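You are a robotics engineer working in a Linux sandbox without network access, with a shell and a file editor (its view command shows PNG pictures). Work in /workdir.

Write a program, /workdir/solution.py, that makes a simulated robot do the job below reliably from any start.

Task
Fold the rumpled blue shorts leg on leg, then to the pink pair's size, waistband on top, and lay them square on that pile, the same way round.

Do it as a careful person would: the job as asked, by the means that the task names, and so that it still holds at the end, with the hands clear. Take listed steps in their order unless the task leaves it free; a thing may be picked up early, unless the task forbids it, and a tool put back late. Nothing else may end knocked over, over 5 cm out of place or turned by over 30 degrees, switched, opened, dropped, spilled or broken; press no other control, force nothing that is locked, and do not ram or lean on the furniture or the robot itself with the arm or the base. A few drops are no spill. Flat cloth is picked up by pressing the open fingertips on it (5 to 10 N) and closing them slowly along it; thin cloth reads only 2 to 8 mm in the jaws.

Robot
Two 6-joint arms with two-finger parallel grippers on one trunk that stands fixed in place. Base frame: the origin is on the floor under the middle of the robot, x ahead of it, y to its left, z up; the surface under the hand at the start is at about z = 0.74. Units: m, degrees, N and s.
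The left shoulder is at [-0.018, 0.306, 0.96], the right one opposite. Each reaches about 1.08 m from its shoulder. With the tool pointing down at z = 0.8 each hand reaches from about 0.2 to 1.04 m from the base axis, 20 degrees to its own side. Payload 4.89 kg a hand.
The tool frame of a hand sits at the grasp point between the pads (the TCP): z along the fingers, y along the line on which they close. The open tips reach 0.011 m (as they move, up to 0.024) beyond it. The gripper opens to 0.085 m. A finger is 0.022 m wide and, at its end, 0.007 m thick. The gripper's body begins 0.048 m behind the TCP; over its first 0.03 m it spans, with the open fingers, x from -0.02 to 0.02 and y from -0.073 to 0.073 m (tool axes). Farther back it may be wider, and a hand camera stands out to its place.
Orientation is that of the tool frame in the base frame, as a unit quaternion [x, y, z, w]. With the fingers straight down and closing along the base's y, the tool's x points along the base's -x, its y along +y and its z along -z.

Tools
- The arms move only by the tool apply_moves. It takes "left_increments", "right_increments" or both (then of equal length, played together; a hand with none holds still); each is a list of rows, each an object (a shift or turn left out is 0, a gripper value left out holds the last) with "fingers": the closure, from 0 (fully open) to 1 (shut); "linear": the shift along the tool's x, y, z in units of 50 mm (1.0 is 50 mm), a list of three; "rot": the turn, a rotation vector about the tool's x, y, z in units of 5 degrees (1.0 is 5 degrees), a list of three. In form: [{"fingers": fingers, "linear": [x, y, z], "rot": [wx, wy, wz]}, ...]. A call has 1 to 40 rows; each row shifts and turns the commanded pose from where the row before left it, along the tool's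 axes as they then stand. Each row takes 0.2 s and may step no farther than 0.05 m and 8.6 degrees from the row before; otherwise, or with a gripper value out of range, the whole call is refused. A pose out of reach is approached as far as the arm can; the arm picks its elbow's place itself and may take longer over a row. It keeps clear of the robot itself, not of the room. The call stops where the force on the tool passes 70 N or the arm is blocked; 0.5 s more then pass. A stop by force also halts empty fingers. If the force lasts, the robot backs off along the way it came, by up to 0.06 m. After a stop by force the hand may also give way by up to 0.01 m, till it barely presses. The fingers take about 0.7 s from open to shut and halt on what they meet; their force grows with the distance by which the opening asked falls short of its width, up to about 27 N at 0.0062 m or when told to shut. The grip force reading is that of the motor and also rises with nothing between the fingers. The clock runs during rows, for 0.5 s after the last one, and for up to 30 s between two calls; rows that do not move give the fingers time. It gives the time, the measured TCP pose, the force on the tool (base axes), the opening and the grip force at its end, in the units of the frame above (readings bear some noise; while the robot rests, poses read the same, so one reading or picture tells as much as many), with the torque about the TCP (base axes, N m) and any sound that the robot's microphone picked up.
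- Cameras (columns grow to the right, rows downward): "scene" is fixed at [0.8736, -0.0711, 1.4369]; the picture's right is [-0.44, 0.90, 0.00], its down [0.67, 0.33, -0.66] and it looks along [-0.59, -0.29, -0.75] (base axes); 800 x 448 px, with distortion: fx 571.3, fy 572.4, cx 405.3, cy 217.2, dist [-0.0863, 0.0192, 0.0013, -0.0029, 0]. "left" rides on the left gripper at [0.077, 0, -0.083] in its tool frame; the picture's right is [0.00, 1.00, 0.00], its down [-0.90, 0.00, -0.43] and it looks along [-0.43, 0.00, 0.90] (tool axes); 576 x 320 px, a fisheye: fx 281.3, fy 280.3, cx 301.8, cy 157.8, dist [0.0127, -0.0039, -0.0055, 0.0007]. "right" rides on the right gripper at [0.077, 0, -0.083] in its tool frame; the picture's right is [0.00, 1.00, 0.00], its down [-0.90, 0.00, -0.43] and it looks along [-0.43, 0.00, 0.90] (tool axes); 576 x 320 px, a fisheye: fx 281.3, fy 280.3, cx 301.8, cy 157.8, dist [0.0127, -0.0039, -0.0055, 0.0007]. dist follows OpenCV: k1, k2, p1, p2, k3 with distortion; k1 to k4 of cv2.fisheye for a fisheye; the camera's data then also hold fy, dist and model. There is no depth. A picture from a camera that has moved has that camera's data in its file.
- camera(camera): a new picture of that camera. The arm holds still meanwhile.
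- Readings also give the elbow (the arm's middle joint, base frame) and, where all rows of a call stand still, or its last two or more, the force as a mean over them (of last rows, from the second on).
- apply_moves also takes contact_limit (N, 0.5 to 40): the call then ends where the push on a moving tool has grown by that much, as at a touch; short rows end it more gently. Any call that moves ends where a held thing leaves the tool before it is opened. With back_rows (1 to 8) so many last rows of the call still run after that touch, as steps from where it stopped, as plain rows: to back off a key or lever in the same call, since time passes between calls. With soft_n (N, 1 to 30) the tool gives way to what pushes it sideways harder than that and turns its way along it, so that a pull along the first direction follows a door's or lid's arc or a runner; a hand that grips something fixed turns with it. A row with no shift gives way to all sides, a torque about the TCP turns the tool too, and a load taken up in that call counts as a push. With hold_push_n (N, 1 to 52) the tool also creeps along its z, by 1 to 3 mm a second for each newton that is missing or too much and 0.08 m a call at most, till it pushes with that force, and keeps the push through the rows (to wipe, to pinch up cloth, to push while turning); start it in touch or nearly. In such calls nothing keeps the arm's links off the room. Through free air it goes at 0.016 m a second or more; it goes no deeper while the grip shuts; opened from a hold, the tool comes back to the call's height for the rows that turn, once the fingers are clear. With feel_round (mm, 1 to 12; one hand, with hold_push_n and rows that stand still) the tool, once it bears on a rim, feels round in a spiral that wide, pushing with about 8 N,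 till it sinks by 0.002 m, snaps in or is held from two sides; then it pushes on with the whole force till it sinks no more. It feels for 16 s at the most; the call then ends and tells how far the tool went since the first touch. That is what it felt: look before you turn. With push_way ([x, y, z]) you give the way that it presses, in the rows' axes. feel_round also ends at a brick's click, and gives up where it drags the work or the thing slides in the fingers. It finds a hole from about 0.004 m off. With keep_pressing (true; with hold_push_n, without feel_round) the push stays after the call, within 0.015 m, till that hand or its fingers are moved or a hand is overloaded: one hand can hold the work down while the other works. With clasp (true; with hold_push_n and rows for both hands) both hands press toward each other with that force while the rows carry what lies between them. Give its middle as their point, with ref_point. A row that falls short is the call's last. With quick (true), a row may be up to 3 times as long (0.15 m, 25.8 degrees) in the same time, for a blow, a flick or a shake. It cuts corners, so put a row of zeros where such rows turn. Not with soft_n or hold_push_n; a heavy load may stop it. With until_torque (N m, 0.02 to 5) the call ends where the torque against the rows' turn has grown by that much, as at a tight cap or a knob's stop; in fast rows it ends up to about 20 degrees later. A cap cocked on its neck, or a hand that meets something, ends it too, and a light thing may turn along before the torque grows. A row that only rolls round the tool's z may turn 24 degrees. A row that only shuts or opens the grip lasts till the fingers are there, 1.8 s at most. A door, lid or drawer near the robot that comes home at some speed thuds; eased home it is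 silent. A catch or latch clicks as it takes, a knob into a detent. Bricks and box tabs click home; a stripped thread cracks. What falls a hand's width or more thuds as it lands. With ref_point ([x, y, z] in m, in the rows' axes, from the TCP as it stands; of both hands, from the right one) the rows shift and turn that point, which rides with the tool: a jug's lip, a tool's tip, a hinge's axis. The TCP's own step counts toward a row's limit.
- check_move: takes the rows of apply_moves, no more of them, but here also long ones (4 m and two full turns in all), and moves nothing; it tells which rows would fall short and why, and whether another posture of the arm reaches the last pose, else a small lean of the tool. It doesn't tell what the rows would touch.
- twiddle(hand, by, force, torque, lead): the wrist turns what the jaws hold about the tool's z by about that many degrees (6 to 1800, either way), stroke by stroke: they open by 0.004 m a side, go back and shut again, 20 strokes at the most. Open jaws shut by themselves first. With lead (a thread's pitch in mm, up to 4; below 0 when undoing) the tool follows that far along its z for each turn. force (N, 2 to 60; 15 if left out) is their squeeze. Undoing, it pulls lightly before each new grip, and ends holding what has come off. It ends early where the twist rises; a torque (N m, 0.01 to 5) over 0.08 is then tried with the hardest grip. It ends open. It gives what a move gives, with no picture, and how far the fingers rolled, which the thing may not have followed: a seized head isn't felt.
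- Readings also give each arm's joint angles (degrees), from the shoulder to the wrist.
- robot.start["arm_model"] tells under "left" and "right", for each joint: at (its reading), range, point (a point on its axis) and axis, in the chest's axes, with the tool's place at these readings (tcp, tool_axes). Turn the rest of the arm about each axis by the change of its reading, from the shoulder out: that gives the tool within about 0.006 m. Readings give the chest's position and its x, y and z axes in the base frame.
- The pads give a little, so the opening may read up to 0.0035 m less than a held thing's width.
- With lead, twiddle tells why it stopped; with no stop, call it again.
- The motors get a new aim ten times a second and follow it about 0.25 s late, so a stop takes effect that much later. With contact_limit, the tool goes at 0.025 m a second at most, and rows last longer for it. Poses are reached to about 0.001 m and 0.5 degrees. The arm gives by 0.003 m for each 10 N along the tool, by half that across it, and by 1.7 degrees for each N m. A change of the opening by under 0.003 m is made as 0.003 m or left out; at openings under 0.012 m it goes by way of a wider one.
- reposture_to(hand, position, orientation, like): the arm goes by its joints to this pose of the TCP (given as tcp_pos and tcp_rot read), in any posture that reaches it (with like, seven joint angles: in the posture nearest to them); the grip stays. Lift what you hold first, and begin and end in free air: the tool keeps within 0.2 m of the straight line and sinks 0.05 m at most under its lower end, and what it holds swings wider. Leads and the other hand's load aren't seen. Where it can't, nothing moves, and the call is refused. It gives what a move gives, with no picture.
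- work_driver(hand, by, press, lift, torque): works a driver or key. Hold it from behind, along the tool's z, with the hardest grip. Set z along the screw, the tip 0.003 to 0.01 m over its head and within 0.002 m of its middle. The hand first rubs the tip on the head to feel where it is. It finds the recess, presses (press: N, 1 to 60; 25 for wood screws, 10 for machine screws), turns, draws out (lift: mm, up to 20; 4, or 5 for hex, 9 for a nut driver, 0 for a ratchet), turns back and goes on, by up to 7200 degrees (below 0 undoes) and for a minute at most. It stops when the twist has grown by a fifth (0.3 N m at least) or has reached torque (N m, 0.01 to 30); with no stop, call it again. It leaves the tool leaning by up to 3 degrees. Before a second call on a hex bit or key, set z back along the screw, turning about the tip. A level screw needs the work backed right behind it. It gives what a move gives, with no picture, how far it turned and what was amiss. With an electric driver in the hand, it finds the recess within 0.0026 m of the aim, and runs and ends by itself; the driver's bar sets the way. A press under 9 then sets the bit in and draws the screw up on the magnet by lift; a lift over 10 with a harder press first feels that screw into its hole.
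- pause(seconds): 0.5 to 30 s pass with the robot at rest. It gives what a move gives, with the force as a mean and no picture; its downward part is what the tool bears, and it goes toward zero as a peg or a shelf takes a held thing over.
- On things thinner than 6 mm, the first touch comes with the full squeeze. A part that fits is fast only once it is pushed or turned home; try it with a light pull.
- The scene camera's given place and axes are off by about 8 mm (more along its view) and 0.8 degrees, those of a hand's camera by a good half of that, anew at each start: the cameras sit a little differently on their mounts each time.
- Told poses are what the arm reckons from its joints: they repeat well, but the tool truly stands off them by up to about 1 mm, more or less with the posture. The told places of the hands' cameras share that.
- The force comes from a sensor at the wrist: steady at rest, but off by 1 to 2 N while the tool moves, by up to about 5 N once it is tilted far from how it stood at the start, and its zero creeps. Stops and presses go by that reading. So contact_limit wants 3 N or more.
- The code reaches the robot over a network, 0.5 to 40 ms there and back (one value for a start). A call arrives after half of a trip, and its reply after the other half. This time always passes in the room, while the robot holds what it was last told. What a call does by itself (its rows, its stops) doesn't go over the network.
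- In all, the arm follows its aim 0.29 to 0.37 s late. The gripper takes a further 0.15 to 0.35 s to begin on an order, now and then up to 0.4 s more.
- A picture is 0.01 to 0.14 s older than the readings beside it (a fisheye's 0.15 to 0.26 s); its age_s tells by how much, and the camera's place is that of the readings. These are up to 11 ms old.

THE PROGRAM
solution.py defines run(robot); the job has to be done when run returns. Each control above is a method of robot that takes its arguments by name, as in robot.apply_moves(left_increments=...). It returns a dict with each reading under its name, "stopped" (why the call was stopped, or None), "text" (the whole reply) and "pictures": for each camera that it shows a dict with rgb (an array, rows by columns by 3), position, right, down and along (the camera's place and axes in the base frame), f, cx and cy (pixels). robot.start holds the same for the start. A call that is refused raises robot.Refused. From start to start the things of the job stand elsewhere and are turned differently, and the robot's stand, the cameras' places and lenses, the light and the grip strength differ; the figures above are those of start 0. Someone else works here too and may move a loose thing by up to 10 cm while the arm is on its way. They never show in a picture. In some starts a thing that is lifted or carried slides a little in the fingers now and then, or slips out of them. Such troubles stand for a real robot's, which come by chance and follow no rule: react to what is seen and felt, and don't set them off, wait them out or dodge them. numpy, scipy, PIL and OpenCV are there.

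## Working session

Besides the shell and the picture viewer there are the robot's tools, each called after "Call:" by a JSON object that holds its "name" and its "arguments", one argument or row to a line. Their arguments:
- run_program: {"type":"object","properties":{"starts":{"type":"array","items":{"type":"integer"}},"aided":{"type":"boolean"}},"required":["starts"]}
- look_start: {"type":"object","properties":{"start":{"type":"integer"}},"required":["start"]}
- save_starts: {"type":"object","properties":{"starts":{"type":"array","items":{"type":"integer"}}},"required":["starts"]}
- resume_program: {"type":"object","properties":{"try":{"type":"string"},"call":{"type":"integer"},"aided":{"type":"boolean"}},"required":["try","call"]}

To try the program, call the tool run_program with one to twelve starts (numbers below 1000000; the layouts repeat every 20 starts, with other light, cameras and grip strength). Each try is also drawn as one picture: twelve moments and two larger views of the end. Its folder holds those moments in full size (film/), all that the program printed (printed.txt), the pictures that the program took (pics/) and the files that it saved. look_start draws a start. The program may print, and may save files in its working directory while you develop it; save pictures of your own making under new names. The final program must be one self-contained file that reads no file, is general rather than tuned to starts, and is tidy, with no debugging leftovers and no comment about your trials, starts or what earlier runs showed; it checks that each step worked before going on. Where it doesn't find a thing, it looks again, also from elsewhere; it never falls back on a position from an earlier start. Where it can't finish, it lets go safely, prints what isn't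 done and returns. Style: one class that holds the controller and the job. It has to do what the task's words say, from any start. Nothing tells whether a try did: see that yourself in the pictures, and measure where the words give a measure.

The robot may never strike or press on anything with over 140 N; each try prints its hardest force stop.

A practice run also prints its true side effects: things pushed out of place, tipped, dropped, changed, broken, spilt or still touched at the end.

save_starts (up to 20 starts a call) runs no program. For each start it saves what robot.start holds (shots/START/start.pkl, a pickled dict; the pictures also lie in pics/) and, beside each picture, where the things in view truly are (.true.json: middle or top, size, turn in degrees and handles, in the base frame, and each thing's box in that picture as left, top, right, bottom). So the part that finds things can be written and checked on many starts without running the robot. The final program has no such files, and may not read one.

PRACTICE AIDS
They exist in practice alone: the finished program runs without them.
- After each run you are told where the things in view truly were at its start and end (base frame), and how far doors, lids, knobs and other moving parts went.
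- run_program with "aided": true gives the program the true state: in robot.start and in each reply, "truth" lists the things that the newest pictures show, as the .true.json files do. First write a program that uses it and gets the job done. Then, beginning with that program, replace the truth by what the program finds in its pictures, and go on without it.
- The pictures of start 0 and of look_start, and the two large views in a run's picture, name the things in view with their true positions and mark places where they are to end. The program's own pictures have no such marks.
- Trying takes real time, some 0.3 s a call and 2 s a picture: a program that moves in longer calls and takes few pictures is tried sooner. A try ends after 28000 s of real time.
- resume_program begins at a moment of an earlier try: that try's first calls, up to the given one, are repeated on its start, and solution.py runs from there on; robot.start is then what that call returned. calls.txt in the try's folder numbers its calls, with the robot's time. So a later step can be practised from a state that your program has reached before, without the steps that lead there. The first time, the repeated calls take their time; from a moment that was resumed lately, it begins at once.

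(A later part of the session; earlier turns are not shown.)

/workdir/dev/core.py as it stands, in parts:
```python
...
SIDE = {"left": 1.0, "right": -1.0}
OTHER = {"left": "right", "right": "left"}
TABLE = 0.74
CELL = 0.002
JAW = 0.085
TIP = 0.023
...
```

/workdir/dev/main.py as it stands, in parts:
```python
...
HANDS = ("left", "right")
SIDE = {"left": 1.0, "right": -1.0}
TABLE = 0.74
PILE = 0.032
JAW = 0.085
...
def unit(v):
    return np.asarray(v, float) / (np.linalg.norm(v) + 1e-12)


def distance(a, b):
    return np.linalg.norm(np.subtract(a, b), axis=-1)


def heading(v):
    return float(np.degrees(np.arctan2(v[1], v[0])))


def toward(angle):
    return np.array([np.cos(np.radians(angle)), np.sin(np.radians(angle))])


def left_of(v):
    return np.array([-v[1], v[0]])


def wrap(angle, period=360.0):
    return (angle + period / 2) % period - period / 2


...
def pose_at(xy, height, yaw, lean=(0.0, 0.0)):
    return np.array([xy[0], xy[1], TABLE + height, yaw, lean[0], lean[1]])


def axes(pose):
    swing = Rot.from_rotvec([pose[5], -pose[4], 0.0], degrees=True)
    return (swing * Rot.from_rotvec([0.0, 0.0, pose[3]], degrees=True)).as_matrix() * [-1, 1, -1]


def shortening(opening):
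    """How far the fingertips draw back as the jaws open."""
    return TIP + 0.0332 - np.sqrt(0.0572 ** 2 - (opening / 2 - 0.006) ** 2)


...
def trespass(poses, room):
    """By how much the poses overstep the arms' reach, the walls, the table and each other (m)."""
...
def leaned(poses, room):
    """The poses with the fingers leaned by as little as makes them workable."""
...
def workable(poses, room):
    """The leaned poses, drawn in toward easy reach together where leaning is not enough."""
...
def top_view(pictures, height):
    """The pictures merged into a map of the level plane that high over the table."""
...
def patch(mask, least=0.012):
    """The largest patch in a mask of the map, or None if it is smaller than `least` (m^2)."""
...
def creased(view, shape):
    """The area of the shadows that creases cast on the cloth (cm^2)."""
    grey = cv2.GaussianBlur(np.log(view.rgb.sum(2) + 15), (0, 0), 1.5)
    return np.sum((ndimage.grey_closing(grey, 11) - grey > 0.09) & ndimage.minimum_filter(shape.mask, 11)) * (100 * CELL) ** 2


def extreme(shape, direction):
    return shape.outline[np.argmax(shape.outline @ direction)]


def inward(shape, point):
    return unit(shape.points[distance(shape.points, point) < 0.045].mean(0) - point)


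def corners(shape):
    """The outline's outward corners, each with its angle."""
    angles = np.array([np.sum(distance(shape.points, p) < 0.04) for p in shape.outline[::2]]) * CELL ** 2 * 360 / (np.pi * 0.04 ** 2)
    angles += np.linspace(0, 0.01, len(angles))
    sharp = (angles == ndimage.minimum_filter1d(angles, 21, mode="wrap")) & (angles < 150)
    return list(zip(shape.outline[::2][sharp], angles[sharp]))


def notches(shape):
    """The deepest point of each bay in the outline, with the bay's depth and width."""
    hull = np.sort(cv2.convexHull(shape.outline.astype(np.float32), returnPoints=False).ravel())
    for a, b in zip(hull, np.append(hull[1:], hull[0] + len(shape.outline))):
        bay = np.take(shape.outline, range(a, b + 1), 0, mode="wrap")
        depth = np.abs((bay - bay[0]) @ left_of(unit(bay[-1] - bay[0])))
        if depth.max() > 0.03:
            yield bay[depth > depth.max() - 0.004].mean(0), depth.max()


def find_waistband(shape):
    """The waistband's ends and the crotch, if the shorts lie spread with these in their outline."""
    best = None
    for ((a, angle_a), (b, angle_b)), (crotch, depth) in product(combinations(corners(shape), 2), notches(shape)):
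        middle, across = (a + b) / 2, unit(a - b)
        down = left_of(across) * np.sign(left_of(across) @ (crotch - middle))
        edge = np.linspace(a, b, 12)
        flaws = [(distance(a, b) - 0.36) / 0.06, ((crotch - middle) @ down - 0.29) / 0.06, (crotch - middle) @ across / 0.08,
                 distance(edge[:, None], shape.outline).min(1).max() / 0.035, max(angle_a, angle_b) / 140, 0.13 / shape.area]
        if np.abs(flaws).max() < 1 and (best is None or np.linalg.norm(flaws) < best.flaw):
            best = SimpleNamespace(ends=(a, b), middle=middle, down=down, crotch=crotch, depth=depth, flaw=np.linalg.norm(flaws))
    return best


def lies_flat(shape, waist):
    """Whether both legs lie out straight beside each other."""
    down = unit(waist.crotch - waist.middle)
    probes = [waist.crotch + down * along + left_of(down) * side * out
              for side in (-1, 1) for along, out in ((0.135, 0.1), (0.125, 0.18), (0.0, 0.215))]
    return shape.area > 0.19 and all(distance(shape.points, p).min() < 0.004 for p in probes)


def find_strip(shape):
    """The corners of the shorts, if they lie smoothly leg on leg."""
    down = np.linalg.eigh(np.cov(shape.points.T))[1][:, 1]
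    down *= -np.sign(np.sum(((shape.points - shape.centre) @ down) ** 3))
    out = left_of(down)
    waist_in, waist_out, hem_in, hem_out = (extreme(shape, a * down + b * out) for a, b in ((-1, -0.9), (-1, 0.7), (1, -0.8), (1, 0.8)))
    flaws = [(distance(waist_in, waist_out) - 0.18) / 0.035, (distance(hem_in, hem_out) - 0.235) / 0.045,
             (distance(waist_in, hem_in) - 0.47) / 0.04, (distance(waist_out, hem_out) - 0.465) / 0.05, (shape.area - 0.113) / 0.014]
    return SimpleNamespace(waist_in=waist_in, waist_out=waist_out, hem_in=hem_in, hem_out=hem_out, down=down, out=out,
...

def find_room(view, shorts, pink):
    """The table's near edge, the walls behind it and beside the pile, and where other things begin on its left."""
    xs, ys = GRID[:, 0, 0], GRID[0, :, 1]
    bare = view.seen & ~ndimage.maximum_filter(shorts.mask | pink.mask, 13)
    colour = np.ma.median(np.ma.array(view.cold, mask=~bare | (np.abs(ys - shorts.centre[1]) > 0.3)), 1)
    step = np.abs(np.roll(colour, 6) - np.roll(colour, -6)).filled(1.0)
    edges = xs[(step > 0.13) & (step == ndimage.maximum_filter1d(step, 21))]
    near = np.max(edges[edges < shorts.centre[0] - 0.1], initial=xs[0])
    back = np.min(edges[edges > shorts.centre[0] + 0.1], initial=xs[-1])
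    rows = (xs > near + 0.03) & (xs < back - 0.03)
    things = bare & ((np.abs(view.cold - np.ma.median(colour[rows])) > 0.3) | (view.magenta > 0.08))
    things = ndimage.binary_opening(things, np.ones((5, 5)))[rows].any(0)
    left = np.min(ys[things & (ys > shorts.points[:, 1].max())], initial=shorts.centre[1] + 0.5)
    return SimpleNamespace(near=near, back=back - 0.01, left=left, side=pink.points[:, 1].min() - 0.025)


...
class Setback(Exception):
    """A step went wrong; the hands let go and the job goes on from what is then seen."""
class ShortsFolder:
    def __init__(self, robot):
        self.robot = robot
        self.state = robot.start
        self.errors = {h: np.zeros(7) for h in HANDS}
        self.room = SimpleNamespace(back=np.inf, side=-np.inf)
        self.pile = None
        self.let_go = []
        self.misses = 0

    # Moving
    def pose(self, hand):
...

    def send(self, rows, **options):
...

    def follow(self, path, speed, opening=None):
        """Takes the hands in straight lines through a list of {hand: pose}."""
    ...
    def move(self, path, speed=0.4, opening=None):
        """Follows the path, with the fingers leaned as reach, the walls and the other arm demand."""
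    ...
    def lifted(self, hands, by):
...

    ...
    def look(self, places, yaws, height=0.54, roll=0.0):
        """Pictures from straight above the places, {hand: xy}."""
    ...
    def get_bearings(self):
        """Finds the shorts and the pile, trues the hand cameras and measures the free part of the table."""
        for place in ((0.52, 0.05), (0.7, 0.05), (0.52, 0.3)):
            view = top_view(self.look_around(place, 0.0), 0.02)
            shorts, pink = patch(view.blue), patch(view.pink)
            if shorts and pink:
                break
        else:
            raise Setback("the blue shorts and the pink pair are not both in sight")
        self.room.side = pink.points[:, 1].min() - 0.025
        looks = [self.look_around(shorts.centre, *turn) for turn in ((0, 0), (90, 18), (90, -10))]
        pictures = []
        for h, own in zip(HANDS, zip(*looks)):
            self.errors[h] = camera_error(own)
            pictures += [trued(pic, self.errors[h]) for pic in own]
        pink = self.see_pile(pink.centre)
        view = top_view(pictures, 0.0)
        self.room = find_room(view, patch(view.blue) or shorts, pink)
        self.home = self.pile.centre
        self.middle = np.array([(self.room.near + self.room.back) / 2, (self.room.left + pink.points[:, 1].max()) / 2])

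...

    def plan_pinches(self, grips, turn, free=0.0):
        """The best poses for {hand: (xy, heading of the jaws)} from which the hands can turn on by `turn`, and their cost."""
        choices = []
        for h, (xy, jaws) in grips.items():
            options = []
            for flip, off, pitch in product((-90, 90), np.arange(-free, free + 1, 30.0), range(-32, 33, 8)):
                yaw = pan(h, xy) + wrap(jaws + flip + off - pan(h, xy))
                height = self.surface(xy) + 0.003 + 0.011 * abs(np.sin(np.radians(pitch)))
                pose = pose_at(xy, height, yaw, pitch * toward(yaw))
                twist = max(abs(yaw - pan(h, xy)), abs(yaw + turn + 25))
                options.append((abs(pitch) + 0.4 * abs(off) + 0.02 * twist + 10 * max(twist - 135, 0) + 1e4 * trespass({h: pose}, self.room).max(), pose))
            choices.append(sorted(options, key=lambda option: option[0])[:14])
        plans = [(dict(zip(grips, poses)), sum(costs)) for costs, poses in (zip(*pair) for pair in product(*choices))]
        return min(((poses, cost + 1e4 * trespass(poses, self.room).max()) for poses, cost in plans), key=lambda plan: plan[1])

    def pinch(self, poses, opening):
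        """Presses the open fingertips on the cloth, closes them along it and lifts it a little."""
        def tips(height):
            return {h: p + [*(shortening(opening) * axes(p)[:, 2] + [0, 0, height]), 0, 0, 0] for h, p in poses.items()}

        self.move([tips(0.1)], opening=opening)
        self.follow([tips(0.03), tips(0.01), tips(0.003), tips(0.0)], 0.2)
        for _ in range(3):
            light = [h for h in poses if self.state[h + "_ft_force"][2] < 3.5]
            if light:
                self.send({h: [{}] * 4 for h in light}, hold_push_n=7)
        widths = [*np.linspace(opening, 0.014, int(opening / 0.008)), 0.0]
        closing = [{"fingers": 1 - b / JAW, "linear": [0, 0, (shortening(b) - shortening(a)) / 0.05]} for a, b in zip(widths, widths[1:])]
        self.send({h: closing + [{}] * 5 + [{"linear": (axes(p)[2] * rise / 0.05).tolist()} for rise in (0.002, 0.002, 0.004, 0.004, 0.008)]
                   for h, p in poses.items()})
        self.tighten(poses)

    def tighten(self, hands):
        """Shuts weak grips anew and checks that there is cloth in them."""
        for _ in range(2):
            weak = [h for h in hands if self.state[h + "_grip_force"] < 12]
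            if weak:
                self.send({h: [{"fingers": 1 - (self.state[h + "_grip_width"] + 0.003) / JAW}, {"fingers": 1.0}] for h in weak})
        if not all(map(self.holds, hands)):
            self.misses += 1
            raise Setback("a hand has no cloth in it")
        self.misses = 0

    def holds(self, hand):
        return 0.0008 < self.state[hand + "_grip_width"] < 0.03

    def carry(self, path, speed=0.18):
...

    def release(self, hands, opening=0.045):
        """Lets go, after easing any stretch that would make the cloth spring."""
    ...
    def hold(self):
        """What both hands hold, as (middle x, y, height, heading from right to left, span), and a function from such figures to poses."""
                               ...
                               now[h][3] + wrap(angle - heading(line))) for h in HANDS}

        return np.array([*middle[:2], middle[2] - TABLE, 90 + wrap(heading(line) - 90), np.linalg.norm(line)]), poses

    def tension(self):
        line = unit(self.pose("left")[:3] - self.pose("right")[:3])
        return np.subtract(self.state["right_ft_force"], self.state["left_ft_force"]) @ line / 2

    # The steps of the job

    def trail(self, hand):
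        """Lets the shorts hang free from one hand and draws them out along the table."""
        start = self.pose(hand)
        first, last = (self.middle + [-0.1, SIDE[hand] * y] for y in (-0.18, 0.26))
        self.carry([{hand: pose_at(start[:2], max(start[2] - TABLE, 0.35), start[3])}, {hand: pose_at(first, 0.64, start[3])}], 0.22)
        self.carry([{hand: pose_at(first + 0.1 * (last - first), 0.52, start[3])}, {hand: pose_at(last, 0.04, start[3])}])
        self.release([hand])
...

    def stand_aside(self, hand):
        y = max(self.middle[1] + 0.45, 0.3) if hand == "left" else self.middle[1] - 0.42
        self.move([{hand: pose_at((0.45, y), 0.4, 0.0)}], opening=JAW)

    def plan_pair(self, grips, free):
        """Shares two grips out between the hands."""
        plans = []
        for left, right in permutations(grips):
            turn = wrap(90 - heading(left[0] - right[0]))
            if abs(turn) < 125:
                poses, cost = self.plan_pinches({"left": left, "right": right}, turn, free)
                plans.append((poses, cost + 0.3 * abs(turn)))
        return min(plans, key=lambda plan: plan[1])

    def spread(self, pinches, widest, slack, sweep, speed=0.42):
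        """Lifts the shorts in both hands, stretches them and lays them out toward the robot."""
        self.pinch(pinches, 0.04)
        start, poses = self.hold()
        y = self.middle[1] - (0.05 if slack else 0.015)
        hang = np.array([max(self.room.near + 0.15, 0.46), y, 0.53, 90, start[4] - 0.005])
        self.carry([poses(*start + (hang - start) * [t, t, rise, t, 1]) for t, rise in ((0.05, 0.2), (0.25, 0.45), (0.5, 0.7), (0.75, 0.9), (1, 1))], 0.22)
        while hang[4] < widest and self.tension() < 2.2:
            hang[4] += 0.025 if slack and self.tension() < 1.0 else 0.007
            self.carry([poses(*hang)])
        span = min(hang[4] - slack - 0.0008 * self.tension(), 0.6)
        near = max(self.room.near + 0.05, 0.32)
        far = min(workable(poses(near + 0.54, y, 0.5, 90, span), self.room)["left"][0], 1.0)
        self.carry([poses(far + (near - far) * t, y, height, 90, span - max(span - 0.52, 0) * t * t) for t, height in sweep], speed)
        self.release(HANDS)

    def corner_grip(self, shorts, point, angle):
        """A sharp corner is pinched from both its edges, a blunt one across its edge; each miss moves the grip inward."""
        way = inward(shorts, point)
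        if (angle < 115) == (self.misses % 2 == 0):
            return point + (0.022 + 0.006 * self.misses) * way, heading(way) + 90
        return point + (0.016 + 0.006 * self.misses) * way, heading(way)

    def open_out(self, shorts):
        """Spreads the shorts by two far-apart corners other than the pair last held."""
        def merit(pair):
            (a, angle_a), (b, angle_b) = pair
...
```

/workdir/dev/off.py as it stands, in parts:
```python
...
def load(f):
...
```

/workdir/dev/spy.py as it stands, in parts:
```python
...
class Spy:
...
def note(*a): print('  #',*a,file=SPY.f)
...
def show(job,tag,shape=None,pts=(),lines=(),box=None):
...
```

```bash
cd /workdir && cat > /tmp/m3.py <<'E'
import re,sys
for s in (0,2,3,6,7,8,18):
    L=open(f'/workdir/runs/025_start{s}/log.txt').read().split('\n')
    i=[k for k,l in enumerate(L) if 'STATE' in l and ' flat ' in l][-1]
    print(s,L[i][:150])
    for l in L[i+5:i+11]: print('  ',l[:150])
E
python3 /tmp/m3.py; cat > /tmp/g.py <<'E'
import sys,pickle;sys.path.insert(0,'/workdir/dev')
import main as M,numpy as np
db=pickle.load(open('/tmp/db.pkl','rb'));print(len(db),type(db[0]),[type(x) for x in db[0]] if not isinstance(db[0],dict) else db[0].keys())
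E
python3 /tmp/g.py
```

```text
0   # STATE 2 flat t 96.6 area 0.222 strip [ 8.8  5.1 -2.7  1.7  7.8] corners [102, 95, 92, 114, 103, 91] waist (np.float64(0.362), np.float64(0.28), np
   [54 t=104 r=501] left=4 right=4 hold_push_n=7 | l [0.57, -0.228, 0.763] F[-1.3, 1.0, 7.4] w45.4 g1 | r [0.329, -0.276, 0.764] F[-0.5, -0.6, 6.0] w45.4
       T [[0.809, -0.451, 0.753], [0.717, 0.094, 0.753], [0.282, -0.104, 0.781], [0.348, -0.461, 0.759]] [0.304, -0.28, 0.746] 0.93 top 0.783 [[0.813, -0
   [55 t=110 r=547] left=15 right=15 | l [0.569, -0.227, 0.781] F[0.2, -0.3, -0.4] w4.7 g26 | r [0.328, -0.276, 0.784] F[0.0, 0.2, -0.4] w7.9 g18
       T [[0.803, -0.448, 0.754], [0.709, 0.09, 0.754], [0.273, -0.119, 0.761], [0.34, -0.442, 0.758]] [0.305, -0.281, 0.758] 0.9 top 0.778 [[0.807, -0.4
   [56 t=115 r=648] left=22 right=22 | l [0.471, -0.054, 1.154] F[-0.3, -1.0, -0.1] w4.3 g27 | r [0.398, -0.258, 1.27] F[0.1, 1.0, -2.0] w4.0 g27
       T [[0.499, -0.03, 0.803], [0.461, -0.006, 0.786], [0.324, -0.291, 1.104], [0.379, -0.335, 1.101]] [0.395, -0.281, 1.246] 0.12 top 1.263 [[0.51, 0.
2   # STATE 5 flat t 177.0 area 0.211 strip [ 7.   4.1 -2.4  1.9  7. ] corners [106, 129, 145, 99, 108, 109] waist (np.float64(0.368), np.float64(0.271)
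   [102 t=184 r=901] left=4 hold_push_n=7 | l [0.568, -0.058, 0.764] F[-0.7, 0.3, 7.6] w45.2 g1
       T [[0.68, -0.295, 0.745], [0.693, 0.227, 0.742], [0.312, 0.118, 0.765], [0.309, -0.25, 0.755]] [0.298, -0.063, 0.75] 0.88 top 0.772 [[0.723, -0.31
   [103 t=185 r=910] right=4 hold_push_n=7 | r [0.332, -0.063, 0.764] F[-1.1, -1.2, 8.4] w45.6 g1
       T [[0.68, -0.295, 0.745], [0.693, 0.227, 0.742], [0.312, 0.118, 0.765], [0.309, -0.249, 0.755]] [0.298, -0.063, 0.749] 0.88 top 0.772 [[0.723, -0.
   [104 t=194 r=996] left=15 right=15 | l [0.568, -0.057, 0.784] F[0.2, -0.2, -0.1] w5.9 g12 | r [0.331, -0.063, 0.784] F[0.3, -0.4, -0.3] w5.1 g14
       T [[0.678, -0.293, 0.744], [0.684, 0.221, 0.742], [0.306, 0.097, 0.763], [0.303, -0.227, 0.755]] [0.304, -0.063, 0.782] 0.84 top 0.782 [[0.71, -0.
3   # STATE 5 flat t 210.3 area 0.217 strip [ 8.3  4.8  3.1 -2.   7.4] corners [100, 99, 112, 113, 97, 99] waist (np.float64(0.364), np.float64(0.281), 
   [107 t=219 r=1058] left=4 hold_push_n=7 | l [0.592, -0.159, 0.764] F[-0.7, 1.4, 8.1] w45.5 g1
       T [[0.791, -0.455, 0.742], [0.755, 0.138, 0.741], [0.33, 0.03, 0.751], [0.326, -0.342, 0.752]] [0.328, -0.159, 0.741] 0.92 top 0.769 [[0.788, -0.4
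   [108 t=224 r=1107] left=15 right=15 | l [0.592, -0.159, 0.783] F[0.2, 5.5, -1.1] w4.3 g41 | r [0.347, -0.152, 0.787] F[0.3, 0.0, 0.0] w4.3 g41
       T [[0.786, -0.449, 0.75], [0.75, 0.132, 0.741], [0.322, 0.005, 0.752], [0.324, -0.327, 0.751]] [0.328, -0.153, 0.762] 0.9 top 0.778 [[0.785, -0.45
   [109 t=230 r=1159] left=26 right=26 | l [0.469, 0.046, 1.153] F[0.0, -1.0, -0.9] w4.3 g41 | r [0.398, -0.157, 1.269] F[0.2, 0.5, -1.0] w4.1 g41
       T [[0.496, 0.088, 0.782], [0.45, 0.08, 0.781], [0.367, -0.237, 1.103], [0.406, -0.218, 1.077]] [0.393, -0.176, 1.246] 0.12 top 1.26 [[0.496, 0.126
6   # STATE 2 flat t 97.6 area 0.218 strip [ 8.3  4.8 -2.6  0.9  7.5] corners [113, 106, 92, 113, 95, 106] waist (np.float64(0.366), np.float64(0.27), n
   [57 t=105 r=511] left=4 right=4 hold_push_n=7 | l [0.548, 0.132, 0.764] F[-1.0, 0.4, 6.9] w45.6 g1 | r [0.312, 0.158, 0.765] F[-1.7, 0.6, 7.4] w45.6 g
       T [[0.708, -0.092, 0.741], [0.768, 0.387, 0.744], [0.306, 0.343, 0.76], [0.288, -0.027, 0.759]] [0.282, 0.157, 0.743] 0.92 top 0.765 [[0.772, 0.39
   [58 t=110 r=556] left=15 right=15 | l [0.548, 0.132, 0.783] F[-0.1, -3.3, 0.0] w5.1 g35 | r [0.312, 0.158, 0.784] F[-0.4, 0.6, 0.1] w4.4 g35
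       T [[0.702, -0.09, 0.741], [0.766, 0.384, 0.75], [0.299, 0.321, 0.76], [0.287, -0.01, 0.759]] [0.288, 0.158, 0.76] 0.89 top 0.778 [[0.768, 0.394, 0
   [59 t=116 r=647] left=24 right=24 | l [0.366, 0.337, 1.159] F[-1.4, -1.8, 0.2] w4.4 g34 | r [0.295, 0.139, 1.269] F[-0.1, 1.4, -2.0] w3.6 g35
       T [[0.389, 0.373, 0.809], [0.339, 0.386, 0.796], [0.273, 0.052, 1.106], [0.341, 0.08, 1.091]] [0.291, 0.109, 1.248] 0.12 top 1.261 [[0.377, 0.431,
7   # STATE 5 flat t 220.9 area 0.211 strip [ 8.1  4.5 -2.5  1.5  7. ] corners [107, 139, 104, 115, 93, 83] waist (np.float64(0.37), np.float64(0.264), 
   [117 t=228 r=1185] left=4 right=4 hold_push_n=7 | l [0.696, 0.009, 0.764] F[-1.0, 1.1, 8.4] w45.1 g1 | r [0.466, 0.042, 0.766] F[-1.1, -0.5, 6.7] w45.
       T [[0.916, 0.287, 0.741], [0.847, -0.206, 0.742], [0.454, -0.137, 0.761], [0.455, 0.224, 0.753]] [0.456, 0.058, 0.745] 0.88 top 0.775 [[0.921, 0.2
   [118 t=238 r=1252] left=15 right=15 | l [0.695, 0.01, 0.782] F[0.3, 0.4, -1.2] w3.2 g45 | r [0.465, 0.041, 0.784] F[-0.2, 0.6, -0.7] w5.9 g8
       T [[0.911, 0.279, 0.749], [0.845, -0.206, 0.742], [0.449, -0.113, 0.762], [0.45, 0.206, 0.754]] [0.455, 0.044, 0.766] 0.85 top 0.781 [[0.916, 0.28
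   [119 t=240 r=1258] right=2 | r [0.465, 0.041, 0.784] F[0.2, 0.5, -0.3] w4.9 g45
       T [[0.911, 0.279, 0.749], [0.845, -0.206, 0.742], [0.449, -0.113, 0.762], [0.449, 0.205, 0.754]] [0.455, 0.044, 0.766] 0.85 top 0.781 [[0.916, 0.2
8   # STATE 5 flat t 207.1 area 0.209 strip [ 7.6  4.3 -2.6  0.5  6.9] corners [102, 137, 107, 107, 140, 104] waist (np.float64(0.36), np.float64(0.271)
   [105 t=214 r=1053] left=4 right=4 hold_push_n=7 | l [0.676, 0.039, 0.765] F[0.0, 1.0, 6.3] w45.1 g1 | r [0.441, 0.04, 0.765] F[-0.7, -0.1, 6.0] w45.1 
       T [[0.845, 0.269, 0.741], [0.794, -0.159, 0.741], [0.417, -0.151, 0.762], [0.424, 0.223, 0.757]] [0.422, 0.041, 0.747] 0.89 top 0.773 [[0.869, -0.
   [106 t=224 r=1111] left=15 right=15 | l [0.675, 0.04, 0.784] F[0.7, -0.2, -1.1] w3.5 g22 | r [0.441, 0.04, 0.785] F[0.5, 0.1, 0.0] w5.9 g10
       T [[0.84, 0.266, 0.741], [0.792, -0.157, 0.741], [0.414, -0.129, 0.763], [0.42, 0.2, 0.756]] [0.422, 0.042, 0.78] 0.85 top 0.78 [[0.864, -0.182, 0
   [107 t=226 r=1117] right=2 | r [0.441, 0.04, 0.785] F[0.3, 0.3, -0.5] w5.3 g23
       T [[0.84, 0.266, 0.741], [0.792, -0.157, 0.741], [0.415, -0.129, 0.763], [0.42, 0.2, 0.756]] [0.422, 0.042, 0.78] 0.85 top 0.78 [[0.864, -0.182, 0
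18   # STATE 2 flat t 91.4 area 0.212 strip [ 7.7  5.  -3.   0.9  7.1] corners [102, 103, 89, 108, 104, 123] waist (np.float64(0.346), np.float64(0.261),
   [54 t=98 r=512] left=4 right=4 hold_push_n=7 | l [0.792, 0.047, 0.764] F[-0.9, 0.3, 7.1] w45.6 g1 | r [0.566, 0.03, 0.764] F[-1.8, -0.5, 7.6] w45.2 g1
       T [[0.996, -0.181, 0.741], [0.982, 0.308, 0.741], [0.576, 0.197, 0.784], [0.548, -0.146, 0.756]] [0.528, 0.04, 0.754] 0.88 top 0.784 [[1.01, -0.19
   [55 t=108 r=608] left=15 right=15 | l [0.792, 0.047, 0.783] F[-0.2, -0.1, -0.5] w3.7 g43 | r [0.566, 0.029, 0.784] F[0.7, 0.1, -0.5] w3.7 g6
       T [[0.989, -0.181, 0.741], [0.982, 0.309, 0.742], [0.572, 0.175, 0.786], [0.544, -0.126, 0.751]] [0.526, 0.029, 0.771] 0.85 top 0.786 [[1.002, -0.
   [56 t=110 r=618] right=2 | r [0.566, 0.029, 0.783] F[0.1, 0.3, -0.6] w2.7 g43
       T [[0.989, -0.181, 0.741], [0.982, 0.309, 0.742], [0.572, 0.175, 0.786], [0.544, -0.125, 0.751]] [0.527, 0.028, 0.77] 0.85 top 0.786 [[1.002, -0.1
140 <class 'tuple'> [<class 'str'>, <class 'int'>, <class 'str'>, <class 'types.SimpleNamespace'>, <class 'tuple'>]
```

```bash
cd /workdir && cp dev/main.py dev/main_029.py && cat > /tmp/edit.py <<'E'
s=open('/workdir/dev/main.py').read()
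def between(a,b,new):
    global s
    i=s.index(a);j=s.index(b,i) if b else len(s)
    s=s[:i]+new+s[j:]
def rep(a,b):
    global s
    assert s.count(a)==1,(a,s.count(a));s=s.replace(a,b)
between('def notches(shape):','def find_room(','''def notches(shape):
    """The deepest point of each bay in the outline."""
    hull = np.sort(cv2.convexHull(shape.outline.astype(np.float32), returnPoints=False).ravel())
    for a, b in zip(hull, np.append(hull[1:], hull[0] + len(shape.outline))):
        bay = np.take(shape.outline, range(a, b + 1), 0, mode="wrap")
        depth = np.abs((bay - bay[0]) @ left_of(unit(bay[-1] - bay[0])))
        if depth.max() > 0.03:
            yield bay[depth > depth.max() - 0.004].mean(0)


def find_waistband(shape):
    """The waistband's ends and the crotch, if the shorts lie spread with these in their outline."""
    best = None
    for ((a, angle_a), (b, angle_b)), crotch in product(combinations(corners(shape), 2), notches(shape)):
        middle, across = (a + b) / 2, unit(a - b)
        down = left_of(across) * np.sign(left_of(across) @ (crotch - middle))
        bulge = distance(np.linspace(a, b, 12)[:, None], shape.outline).min(1).max()
        flaws = [(distance(a, b) - 0.365) / 0.027, ((crotch - middle) @ down - 0.28) / 0.03, (crotch - middle) @ across / 0.08,
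                 bulge / 0.035, max(angle_a, angle_b) / 124, 0.13 / shape.area]
        if np.abs(flaws).max() < 1 and (best is None or np.linalg.norm(flaws) < best.flaw):
            best = SimpleNamespace(ends=(a, b), middle=middle, down=down, crotch=crotch, bulge=bulge, flaw=np.linalg.norm(flaws))
    return best


def lies_flat(shape, waist, leeway):
    """Whether the shorts lie smooth, with both legs straight beside each other and pointing away from the robot."""
    down = unit(waist.crotch - waist.middle)
    probes = [waist.crotch + down * along + left_of(down) * side * out
              for side in (-1, 1) for along, out in ((0.135, 0.1), (0.125, 0.18), (0.0, 0.215))]
    return (shape.area > 0.2 and shape.creases < 14 * leeway and waist.bulge < 0.014 * leeway and abs(heading(down)) < 50
            and all(distance(shape.points, p).min() < 0.004 for p in probes))


def find_strip(shape, leeway):
    """The waistband's ends and the way to the open side, if the shorts lie smoothly leg on leg."""
    down = np.linalg.eigh(np.cov(shape.points.T))[1][:, 1]
    down *= -np.sign(np.sum(((shape.points - shape.centre) @ down) ** 3))
    out = left_of(down)
    waist_in, waist_out, hem_in, hem_out = (extreme(shape, a * down + b * out) for a, b in ((-1, -0.9), (-1, 0.7), (1, -0.8), (1, 0.8)))
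    flaws = [(distance(waist_in, waist_out) - 0.18) / 0.035, (distance(hem_in, hem_out) - 0.235) / 0.045,
             (distance(waist_in, hem_in) - 0.47) / 0.04, (distance(waist_out, hem_out) - 0.465) / 0.05,
             (shape.area - 0.113) / 0.012, shape.creases / (20 * leeway)]
    return SimpleNamespace(waist_in=waist_in, waist_out=waist_out, out=out) if np.abs(flaws).max() < 1 else None


def find_pile(shape):
    """The pink pair's middle, size and outline about the middle, the way from its fold to its waistband, and that to its open side."""
    centre, size, angle = cv2.minAreaRect(shape.outline.astype(np.float32))
    empty = centre - shape.centre
    out = toward(angle if size[0] > size[1] else angle + 90)
    up, out = (way * np.sign(way @ empty) for way in (left_of(out), out))
    return SimpleNamespace(centre=np.array(centre), size=np.sort(size), outline=shape.outline - centre, up=up, out=out)


def on_pile(pile, points):
    """The points in the pile's own axes."""
    return (points - pile.centre) @ np.column_stack([pile.up, pile.out])


def untidiness(packet, pile):
    """The worst way in which the folded shorts differ from the pile under them; 1 is the most that is still neat."""
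    outline = on_pile(pile, packet.outline)
    beyond = np.array([-outline.min(0), outline.max(0)]) - pile.size / 2
    apart = distance(packet.outline[:, None], pile.centre + pile.outline).min(1)
    return max(beyond.max() / 0.015, -beyond.min() / 0.025, np.abs(beyond.sum(0)).max() / 0.025,
               apart.mean() / 0.015, packet.creases / 70)


''')
rep('''    step = np.abs(np.roll(colour, 6) - np.roll(colour, -6)).filled(1.0)
''','''    step = np.abs(sum(np.roll(colour, i) - np.roll(colour, -i) for i in range(1, 7)) / 5).filled(1.0)
''')
rep('''        self.pile = None
        self.let_go = []
        self.misses = 0
''','''        self.middle = None      # of the free part of the table
        self.pile = None
        self.home = None        # where the pile belongs, once it has been drawn out
        self.drawn = False
        self.done = ["found"]   # what has been done to the shorts, step by step
        self.let_go = []        # where both hands last laid down their corners
        self.misses = 0         # pinches in a row that caught nothing
''')
between('        self.home = self.pile.centre\n','    def plan_pinches(','''
    def search(self, colour, height, look, about):
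        """The patch of that colour; `look` is tried from further places until it is seen whole."""
        pictures = []
        for shift in ((0, 0), (0.15, -0.15), (-0.1, 0.15), (0.2, 0.2)):
            pictures += look(about + shift)
            view = top_view(pictures, height)
            shape = patch(getattr(view, colour))
            if shape and view.seen[ndimage.maximum_filter(shape.mask, 7)].all():
                shape.creases, shape.view = creased(view, shape), view
                return shape
        raise Setback(f"the {colour} shorts are not in sight")

    def look_at_pile(self, xy):
        return self.look({"right": xy + [0, 0.07]}, {"right": 0.0}, 0.5)

    def see_pile(self, about):
        pink = self.search("pink", PILE - 0.004, self.look_at_pile, about)
        pile = find_pile(pink)
        if self.pile and np.abs(pile.size - self.pile.size).max() > 0.015:
            raise Setback("the pile is partly hidden")
        self.pile = pile
        return pink

    def survey(self):
        """The shorts on the table; the pile is looked at again if it shows where it should not."""
        shorts = self.search("blue", 0.008, self.look_around, self.middle - [0.05, 0])
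        pink = patch(shorts.view.pink)
        if pink and np.max(np.abs(on_pile(self.pile, pink.outline)) - self.pile.size / 2) > 0.03:
            self.see_pile(self.pile.centre)
        return shorts

    # Holding cloth

    def surface(self, xy):
        return PILE if np.all(np.abs(on_pile(self.pile, xy)) < self.pile.size / 2 + 0.02) else 0.0

''')
rep('''        self.room = find_room(view, patch(view.blue) or shorts, pink)
''','''        self.room = find_room(view, patch(view.blue) or shorts, pink)
        self.middle = np.array([self.room.near + self.room.back, self.room.left + pink.points[:, 1].max()]) / 2
''')
rep('''    def pinch(self, poses, opening):
''','''    def pinch(self, poses, opening, thickness=0.0):
''')
rep('''        self.move([tips(0.1)], opening=opening)
''','''        self.misses += 1
        self.move([tips(0.1)], opening=opening)
''')
between('        self.tighten(poses)\n','    def holds(','''        self.tighten(poses)
        if not all(self.holds(h) and self.state[h + "_grip_width"] > thickness for h in poses):
            raise Setback("a pinch caught too little cloth")
        self.misses = 0
        self.done.append("lifted")

    def tighten(self, hands):
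        """Shuts weak grips anew."""
        for _ in range(2):
            weak = [h for h in hands if self.state[h + "_grip_force"] < 12]
            if weak:
                self.send({h: [{"fingers": 1 - (self.state[h + "_grip_width"] + 0.003) / JAW}, {"fingers": 1.0}] for h in weak})

''')
between('    # The steps of the job',None,'''    def stand_aside(self, hand):
        y = max(self.middle[1] + 0.45, 0.3) if hand == "left" else self.middle[1] - 0.42
        self.move([{hand: pose_at((0.45, y), 0.4, 0.0)}], opening=JAW)

    # Laying the shorts out flat

    def trail(self, hand):
        """Lets the shorts hang free from one hand and draws them out along the table."""
        start = self.pose(hand)
        first, last = (self.middle + [-0.08, SIDE[hand] * y] for y in (-0.16, 0.26))
        self.carry([{hand: pose_at(start[:2], max(start[2] - TABLE, 0.45), start[3])}, {hand: pose_at(first, 0.64, start[3])}], 0.22)
        self.carry([{hand: pose_at(first + t * (last - first), height, start[3])} for t, height in ((0, 0.54), (0.2, 0.46), (1, 0.04))])
        self.release([hand])
        self.let_go = []
        self.done[-1] = "shaken out"

    def shake_out(self, shorts, point):
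        """Picks the shorts up by their top layer near that point, so that whatever is folded falls open."""
        way = inward(shorts, point)
        grip = point + min(0.035 + 0.005 * self.misses, 0.08) * way, heading(way) + 90
        poses, _ = min((self.plan_pinches({h: grip}, 0.0, 60) for h in HANDS), key=lambda plan: plan[1])
        hand, = poses
        self.stand_aside(OTHER[hand])
        self.pinch(poses, 0.04 if self.misses else 0.028)
        self.trail(hand)

    def plan_pair(self, grips, free):
        """Shares two grips out between the hands."""
        plans = []
        for left, right in permutations(grips):
            turn = wrap(90 - heading(left[0] - right[0]))
            if abs(turn) < 125:
                poses, cost = self.plan_pinches({"left": left, "right": right}, turn, free)
                plans.append((poses, cost + 0.3 * abs(turn)))
        return min(plans, key=lambda plan: plan[1])[0]

    def spread(self, widest, slack, sweep, margin):
        """Lifts what both hands hold, stretches it and lays it out toward the robot. Gives the span at which it was taut."""
        start, poses = self.hold()

        def level(x, height, span):
            return np.array([x, min(self.middle[1] - 0.015, self.room.left - 0.14 - span / 2), height, 90, span])

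        x, span = max(self.room.near + 0.17, 0.46), start[4] - 0.005
        self.carry([poses(*start + (level(x, 0.53, span) - start) * [t, t, rise, t, 1])
                    for t, rise in ((0.05, 0.2), (0.25, 0.45), (0.5, 0.7), (0.75, 0.9), (1, 1))], 0.22)
        while span < widest and self.tension() < 2.2:
            span += 0.025 if slack and self.tension() < 1.0 else 0.007
            self.carry([poses(*level(x, 0.53, span))])
        taut = span - 0.0008 * self.tension()
        span = min(taut - slack, 0.6)
        near = max(self.room.near, 0.27) + margin
        far = min(workable(poses(*level(near + 0.56, 0.5, span)), self.room)["left"][0], 1.0)
        self.carry([poses(*level(far + (near - far) * t, height, span - max(span - 0.52, 0) * t * t)) for t, height in sweep], 0.42)
        self.release(HANDS)
        return taut

    def corner_grip(self, shorts, point, angle):
        """A sharp corner is pinched from both its edges, a blunt one across its edge; each miss moves the grip inward."""
        way = inward(shorts, point)
        if (angle < 115) == (self.misses % 2 == 0):
            return point + (0.022 + 0.008 * self.misses) * way, heading(way) + 90
        return point + (0.016 + 0.008 * self.misses) * way, heading(way)

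    def open_out(self, shorts, reuse):
        """Spreads the shorts by two far-apart corners; `reuse` lists how many of them may be those last held."""
        def merit(pair):
            (a, angle_a), (b, angle_b) = pair
            reused = sum(any(distance(p, held) < 0.12 for held in self.let_go) for p in (a, b))
            return distance(a, b) - 0.002 * (max(angle_a, 95) + max(angle_b, 95)) + (reused in reuse)

        pairs = [pair for pair in combinations(self.corners_on_table(shorts), 2) if distance(pair[0][0], pair[1][0]) > 0.2]
        for pair in sorted(pairs, key=merit, reverse=True)[:5]:
            poses = self.plan_pair([self.corner_grip(shorts, *corner) for corner in pair], 60)
            if trespass(poses, self.room).max() < 0.008:
                self.pinch(poses, 0.04)
                taut = self.spread(0.66, 0.015, ((0, 0.53), (0, 0.42), (0.1, 0.35), (0.3, 0.31), (1, 0.012)), 0.09)
                self.done[-1] = "opened by the hems" if taut > 0.595 else "opened"
                return
        self.shake_out(shorts, self.sharpest_corner(shorts))

    def corners_on_table(self, shorts):
        return [(point, angle) for point, angle in corners(shorts) if self.room.near + 0.015 < point[0] < self.room.back - 0.04]

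    def sharpest_corner(self, shorts):
        """After each miss it is the next sharpest; the shorts' middle comes last."""
        points = [point for point, _ in sorted(self.corners_on_table(shorts), key=lambda corner: corner[1])]
        points.append(shorts.points[distance(shorts.points, shorts.centre).argmin()])
        return points[self.misses % len(points)]

    def lay_flat(self, waist):
        """Spreads the shorts by the ends of their waistband."""
        deeper = 0.006 * self.misses
        grips = [(end + 0.022 * unit(waist.middle - end) + (0.012 + deeper) * waist.down, heading(waist.down)) for end in waist.ends]
        self.pinch(self.plan_pair(grips, 30), 0.04)
        taut = self.spread(0.365, 0.0, ((0, 0.53), (0, 0.45), (1, 0.012)), 0.05)
        self.done[-1] = "laid flat" if taut > 0.3 else "laid twisted"

    # Folding

    def fold_legs(self, waist):
        """Lifts the shorts by their centre line, so that the legs fall together, and lays them on their side."""
        down = unit(waist.crotch - waist.middle)
        grips = {"left": (waist.crotch - (0.016 + 0.006 * self.misses) * down, heading(down) + 90),
                 "right": (waist.middle + 0.02 * down, heading(down) + 90)}
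        angle, tilt, steep = 70, 28, 45
        self.pinch(self.plan_pinches(grips, angle - heading(down))[0], 0.045)
        start, poses = self.hold()
        span, way = start[4], toward(angle - 90)
        (reach, drop), depth = span * toward(tilt), 0.497
        end = [min(self.room.back - 0.12, 0.93), self.middle[1] - 0.18] + reach / 2 * toward(angle)
        top = np.array([*end - way * depth, depth + 0.01 - drop / 2, angle, span])
        lift = ((0, 0.25, 0, tilt), (0, 0.55, 0.1, (tilt + steep) / 2), (0.1, 0.95, 0.3, steep), (0.5, 1, 0.65, steep), (1, 1, 1, tilt))
        self.carry([poses(*start + (top - start) * [t, t, rise, turn, 1], slope) for t, rise, turn, slope in lift])
        brush = [poses(*top + [*way * ahead, -sink, 0, 0], tilt) for ahead, sink in ((0.0, 0.055), (0.085, 0.08))]
        low = poses(*end - way * drop, 0.01 + drop / 2, angle, span, tilt)
        self.carry([*brush, low, {**low, "right": low["right"] + [*way * drop, -drop, 0, 0, 0]}], 0.16)
        self.release(HANDS)
        self.done[-1] = "leg on leg"

    def fold_grips(self, shorts, strip):
        """Grips near both ends of the line at which the shorts fold to the pile's length."""
        def edge_point(origin, length, side):
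            on_side = (shorts.outline - shorts.centre) @ strip.out * side > 0
            return shorts.outline[on_side & (np.abs(distance(shorts.outline, origin) - length) < 0.012)].mean(0)

        inner = edge_point(strip.waist_in, self.pile.size[0] - 0.008, -1)
        outer = edge_point(strip.waist_out, self.pile.size[0] + 0.016, 1)
        line = unit(outer - inner)
        return {"left": (inner + 0.035 * line, heading(line) + 90), "right": (outer - (0.03 + 0.008 * self.misses) * line, heading(line) + 90)}

    def lay_path(self, centre, span):
        """Holds along which the hanging, folded shorts are laid on a pile there."""
        length, width = self.pile.size
        fold = centre - (length / 2 - 0.024) * self.pile.up + (span / 2 + 0.04 - width / 2) * self.pile.out
        return [(*fold + ahead * self.pile.up, PILE + height, heading(-self.pile.out), span)
                for ahead, height in ((0.285, 0.295), (0.27, 0.255), (0.14, 0.125), (0.0, 0.015))]

    def fold_onto_pile(self, shorts, strip):
        """Lifts the shorts across the hips, so that they fold to size, and lays them on the pile, waistband on top."""
        grips = self.fold_grips(shorts, strip)
        line = grips["left"][0] - grips["right"][0]
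        self.pinch(self.plan_pinches(grips, wrap(heading(-self.pile.out) - heading(line)))[0], 0.065, 0.0045)
        start, poses = self.hold()
        top, *rest = self.lay_path(self.pile.centre, start[4] + 0.005)
        self.carry([poses(*start + (top - start) * [t, t, rise, turn, rise])
                    for t, rise, turn in ((0, 0.4, 0), (0, 0.85, 0), (0.05, 1, 0.3), (0.3, 1, 0.6), (0.7, 1, 0.9), (1, 1, 1))], 0.16)
        self.carry([poses(*hold) for hold in rest], 0.12)
        self.release(HANDS, 0.05)
        self.done[-1] = "on the pile"
        self.stand_aside("left")

    # Bringing the pile within reach of both hands

    def room_needed(self):
        """How far the pile has to come out along the table for both hands to work over it."""
        def fits(hold, most):
            x, y, height, angle, span = hold
            poses = leaned({h: pose_at((x, y) + SIDE[h] * span / 2 * toward(angle), height, -90) for h in HANDS}, self.room)
            return trespass(poses, self.room).max() < 0.005 and all(np.linalg.norm(p[4:]) < most for p in poses.values())

        for shift in (0.0, *np.arange(0.06, 0.25, 0.02)):
            leans = np.array([45, 45, 35, 25]) + (0 if shift else 8)
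            if all(map(fits, self.lay_path(self.pile.centre + [0, shift], 0.21), leans)):
                break
        return shift

    def draw_pile(self, by):
        """Slides the pile to the left under the right hand's fingertips."""
        if self.home is None:
            self.home = self.pile.centre
        spot = self.pile.centre + [-0.005, 0.045]
        self.move([{"right": pose_at(spot, PILE + 0.08, -90)}], opening=JAW)
        self.follow([{"right": pose_at(spot, PILE - shortening(JAW), -90)}], 0.1)
        self.send({"right": [{}] * 5}, hold_push_n=16)
        count = int(by / 0.014) + 1
        self.drawn = True
        self.send({"right": [{"linear": (axes(self.pose("right"))[1] * (by + 0.008) / count / 0.05).tolist()}] * count}, hold_push_n=16)
        self.pile.centre = self.pile.centre + [0, by]
        self.move([self.lifted(["right"], 0.1)], 0.2)
        self.see_pile(self.pile.centre)

    def push_pile_home(self):
        """Pushes the pile back to its place by its side."""
        def tips(centre, gap, height):
            return {"right": pose_at(centre + [-0.009, self.pile.outline[:, 1].max() + gap], height, -90, (0, -25))}

        self.move([tips(self.pile.centre, 0.045, 0.12)], opening=JAW)
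        self.follow([tips(self.pile.centre, 0.045, 0.002)], 0.15)
        self.follow([tips(self.home, 0.003, 0.002)], 0.06)
        self.pile.centre, self.drawn = self.home, False
        self.follow([tips(self.home, 0.05, 0.01), tips(self.home, 0.06, 0.15)], 0.2)

    # The job

    def finish(self):
        """Checks the shorts on the pile and puts the pile back. If they do not lie neatly, takes them off again."""
        limit = min(0.7 + 0.1 * self.done.count("on the pile"), 1.0)
        packet = self.search("blue", PILE + 0.01, self.look_at_pile, self.pile.centre)
        neat = untidiness(packet, self.pile) < limit
        if self.drawn:
            self.push_pile_home()
            packet = self.search("blue", PILE + 0.01, self.look_at_pile, self.pile.centre)
            neat = neat and untidiness(packet, self.pile) < 1.3
        if not neat:
            self.done.append("found untidy")
            self.shake_out(packet, extreme(packet, self.pile.up + 0.2 * self.pile.out))
        return neat

    def advance(self):
        """Looks at the shorts and does the step that they call for. Tells whether the job is then done."""
        last = self.done[-1]
        if last == "on the pile":
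            return self.finish()
        shorts = self.survey()
        leeway = 1 + len(self.done) / 25
        waist = find_waistband(shorts) if self.misses < 3 else None
        strip = find_strip(shorts, leeway + self.misses) if last == "leg on leg" and self.misses < 3 else None
        if strip:
            if not self.drawn:
                self.see_pile(self.pile.centre)
                shift = self.room_needed()
                if shift:
                    self.draw_pile(shift)
                    return False
            self.fold_onto_pile(shorts, strip)
        elif self.drawn:
            self.stand_aside("left")
            self.push_pile_home()
        elif waist and lies_flat(shorts, waist, leeway + self.misses):
            self.fold_legs(waist)
        elif waist and last != "laid twisted" and self.done[-3:] != ["laid flat"] * 3:
            self.lay_flat(waist)
        elif (last == "leg on leg" or self.misses >= 3 or (shorts.area < 0.095 and last not in ("found", "shaken out"))
              or all(step.startswith("opened") for step in self.done[-4:])):
            self.shake_out(shorts, self.sharpest_corner(shorts))
        elif last.startswith("laid"):
            self.open_out(shorts, [0])
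        elif last == "opened by the hems" and self.done[-2] != last:
            self.open_out(shorts, [2])
        else:
            self.open_out(shorts, [0, 1])
        return False

    def recover(self):
        """Lays down whatever still hangs from a hand, lets go and lifts the hands clear."""
        for attempt in range(5):
            hanging = [h for h in HANDS if self.holds(h) and self.pose(h)[2] > TABLE + 0.15]
            try:
                if hanging and attempt < 2:
                    self.send({OTHER[hanging[0]]: [{"fingers": 0.0}]})
                    self.stand_aside(OTHER[hanging[0]])
                    self.trail(hanging[0])
                else:
                    self.send({h: [{"fingers": 0.4}] for h in HANDS})
                    self.move([self.lifted(HANDS, 0.1)], 0.2)
                return
            except (Setback, self.robot.Refused) as trouble:
                print("While letting go:", trouble)

    def work(self):
        for _ in range(MOST_STEPS):
            try:
                if self.middle is None:
                    self.get_bearings()
                if self.advance():
                    print("Done: the blue shorts lie folded on the pile.")
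                    return
            except (Setback, self.robot.Refused) as trouble:
                print("Setback:", trouble)
                self.recover()
        print("Not done: the blue shorts do not lie neatly folded on the pile; they were last", self.done[-1])


def run(robot):
    ShortsFolder(robot).work()
''')
rep('''TABLE = 0.74
''','''OTHER = {"left": "right", "right": "left"}
MOST_STEPS = 45
TABLE = 0.74
''')
open('/workdir/dev/main.py','w').write(s)
E
python3 /tmp/edit.py
cat > dev/t_dev.py <<'E'
MOST_STEPS=STEPS_DEV
def print(*a,file=None):
    import builtins
    builtins.print(*a,file=file) if file else note('PRINT',*[str(k)[:150] for k in a])
_ut=untidiness
def untidiness(p,pile):
    o=on_pile(pile,p.outline);b=np.array([-o.min(0),o.max(0)])-pile.size/2;u=_ut(p,pile)
    note('PACKET %.2f'%u,'near,left,far,right',(b.ravel()*1000).round(),'size',np.ptp(o,axis=0).round(3),'apart %.4f'%distance(p.outline[:,None],pile.centre+pile.outline).min(1).mean(),'creases %.0f'%p.creases,'t',SPY.t)
    show(JOB,'end %.2f'%u,None,lines=[(pile.centre+pile.outline)[::5]],box=(pile.centre,.22));return u
class Dev(ShortsFolder):
    def survey(j):
        s=super().survey();v=VIEW;globals()['VIEW']=s.view;w=find_waistband(s);cs=corners(s);st=j.done[-1]=='leg on leg'
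        what=('strip' if find_strip(s,1+len(j.done)/25+j.misses) else 'badstrip') if st else 'flat' if w and lies_flat(s,w,1+len(j.done)/25+j.misses) else 'waist' if w else 'heap'
        note('STATE',j.done[-1],'->',what,'t %.0f'%SPY.t,'area %.3f'%s.area,'creases %.0f'%s.creases,[int(a) for _,a in cs],w and np.round([distance(*w.ends),distance(w.middle,w.crotch),w.bulge],3))
        show(j,what+' %.3f c%.0f '%(s.area,s.creases)+j.done[-1].split()[-1],s,[p for p,_ in cs],[[*w.ends,w.crotch]] if w else [])
        return s
    def get_bearings(j):
        super().get_bearings();r=j.room;c=j.pile.centre
        note('pile',c.round(4),j.pile.size.round(3),round(heading(j.pile.up),1),'room',np.round([r.near-c[0],r.back-c[0],r.side-c[1],r.left-c[1]],3))
        note({h:(m*1000).round(1).tolist() for h,m in j.errors.items()})
    def see_pile(j,a):
        r=super().see_pile(a);note('seen pile',j.pile.centre.round(4),j.pile.size.round(3),round(heading(j.pile.up),1));return r
    def spread(j,*a):
        t=super().spread(*a);note('taut %.3f'%t);return t
def run(robot):
    global JOB
    robot=Spy(robot);JOB=Dev(robot)
    try: JOB.work()
    except Exception: note(_tb.format_exc())
    note('DONE',JOB.done,'t',robot.t)
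E
cat > dev/build.sh <<'E'
cd /workdir; (cat dev/main.py dev/spy.py; echo "STEPS_DEV=${1:-12}"; cat dev/t_dev.py) > solution.py
E
sh dev/build.sh 10; time python3 dev/fake.py 0 18
```

```text
0     T [[0.5, 0, 0.74], [0.5, 0, 0.74], [0.5, 0, 0.74], [0.5, 0, 0.74]] [0.5, 0, 0.74] None top 0.8 None
   # seen pile [ 0.522 -0.761] [0.272 0.298] -0.0
   # pile [ 0.522 -0.761] [0.272 0.298] -0.0 room [-0.21   0.47  -0.174  0.865]
   # {'left': [-5.2, 6.1, 2.6, -3.3, -3.2, 0.4, 0.8], 'right': [-0.6, 2.7, 1.4, -2.0, -1.0, 0.3, 3.9]}
   # STATE found -> heap t 10 area 0.051 creases 0 [96, 83, 131, 92] None
   # taut 0.675
   # STATE opened by the hems -> waist t 43 area 0.227 creases 0 [116, 116, 98, 119, 112, 93] [0.368 0.294 0.002]
   # taut 0.368
   # STATE laid flat -> flat t 70 area 0.227 creases 0 [119, 102, 116, 108, 96, 112] [0.37  0.295 0.002]
   # STATE leg on leg -> strip t 94 area 0.111 creases 0 [101, 114, 104, 116] None
   # seen pile [ 0.522 -0.761] [0.272 0.302] -0.0
   # PRINT Setback: the pile is partly hidden
   # STATE leg on leg -> strip t 112 area 0.111 creases 0 [96, 109, 101, 118] None
   # PRINT Setback: a pinch caught too little cloth
   # STATE leg on leg -> badstrip t 133 area 0.078 creases 0 [107, 100, 117, 93, 102] None
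   # STATE leg on leg -> badstrip t 149 area 0.078 creases 0 [107, 100, 117, 93, 102] None
   # STATE shaken out -> heap t 177 area 0.078 creases 0 [107, 100, 117, 93, 102] None
   # taut 0.678
   # STATE opened by the hems -> heap t 212 area 0.078 creases 0 [107, 100, 117, 93, 102] None
   # STATE shaken out -> heap t 236 area 0.078 creases 0 [107, 100, 117, 93, 102] None
   # taut 0.678
   # PRINT Not done: the blue shorts do not lie neatly folded on the pile; they were last opened by the hems
   # DONE ['found', 'opened by the hems', 'laid flat', 'leg on leg', 'shaken out', 'opened by the hems', 'shaken out', 'opened by the hems'] t 267.9999999999998

18     T [[0.5, 0, 0.74], [0.5, 0, 0.74], [0.5, 0, 0.74], [0.5, 0, 0.74]] [0.5, 0, 0.74] None top 0.8 None
   # seen pile [ 0.722 -0.46 ] [0.272 0.3  ] -0.0
   # pile [ 0.722 -0.46 ] [0.272 0.3  ] -0.0 room [-0.21   0.468 -0.175  0.866]
   # {'left': [-1.9, 7.4, 3.1, -4.1, -1.3, -1.0, 4.3], 'right': [0.1, 1.7, 1.4, -1.7, -0.1, -2.2, 7.1]}
   # STATE found -> heap t 10 area 0.051 creases 0 [97, 80, 126, 92] None
   # taut 0.675
   # STATE opened by the hems -> waist t 41 area 0.227 creases 0 [118, 108, 93, 119, 114, 98] [0.368 0.295 0.001]
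   # taut 0.369
   # STATE laid flat -> flat t 68 area 0.227 creases 0 [120, 102, 113, 107, 100, 114] [0.37  0.297 0.002]
   # STATE leg on leg -> strip t 92 area 0.111 creases 0 [95, 107, 102, 116] None
   # seen pile [ 0.722 -0.462] [0.272 0.3  ] -0.0
   # PRINT Setback: the pile is partly hidden
   # STATE leg on leg -> strip t 110 area 0.111 creases 0 [95, 107, 102, 116] None
   # PRINT Setback: a pinch caught too little cloth
   # STATE leg on leg -> badstrip t 130 area 0.078 creases 0 [105, 97, 113, 108, 101] None
   # STATE leg on leg -> badstrip t 145 area 0.078 creases 0 [105, 97, 113, 108, 101] None
   # STATE shaken out -> heap t 170 area 0.078 creases 0 [105, 97, 113, 108, 101] None
   # taut 0.671
   # STATE opened by the hems -> heap t 206 area 0.078 creases 0 [105, 97, 113, 108, 101] None
   # STATE shaken out -> heap t 235 area 0.078 creases 0 [105, 97, 113, 108, 101] None
   # taut 0.671
   # PRINT Not done: the blue shorts do not lie neatly folded on the pile; they were last opened by the hems
   # DONE ['found', 'opened by the hems', 'laid flat', 'leg on leg', 'shaken out', 'opened by the hems', 'shaken out', 'opened by the hems'] t 266.19999999999976

real	0m37.524s
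user	0m36.565s
sys	0m1.087s
```

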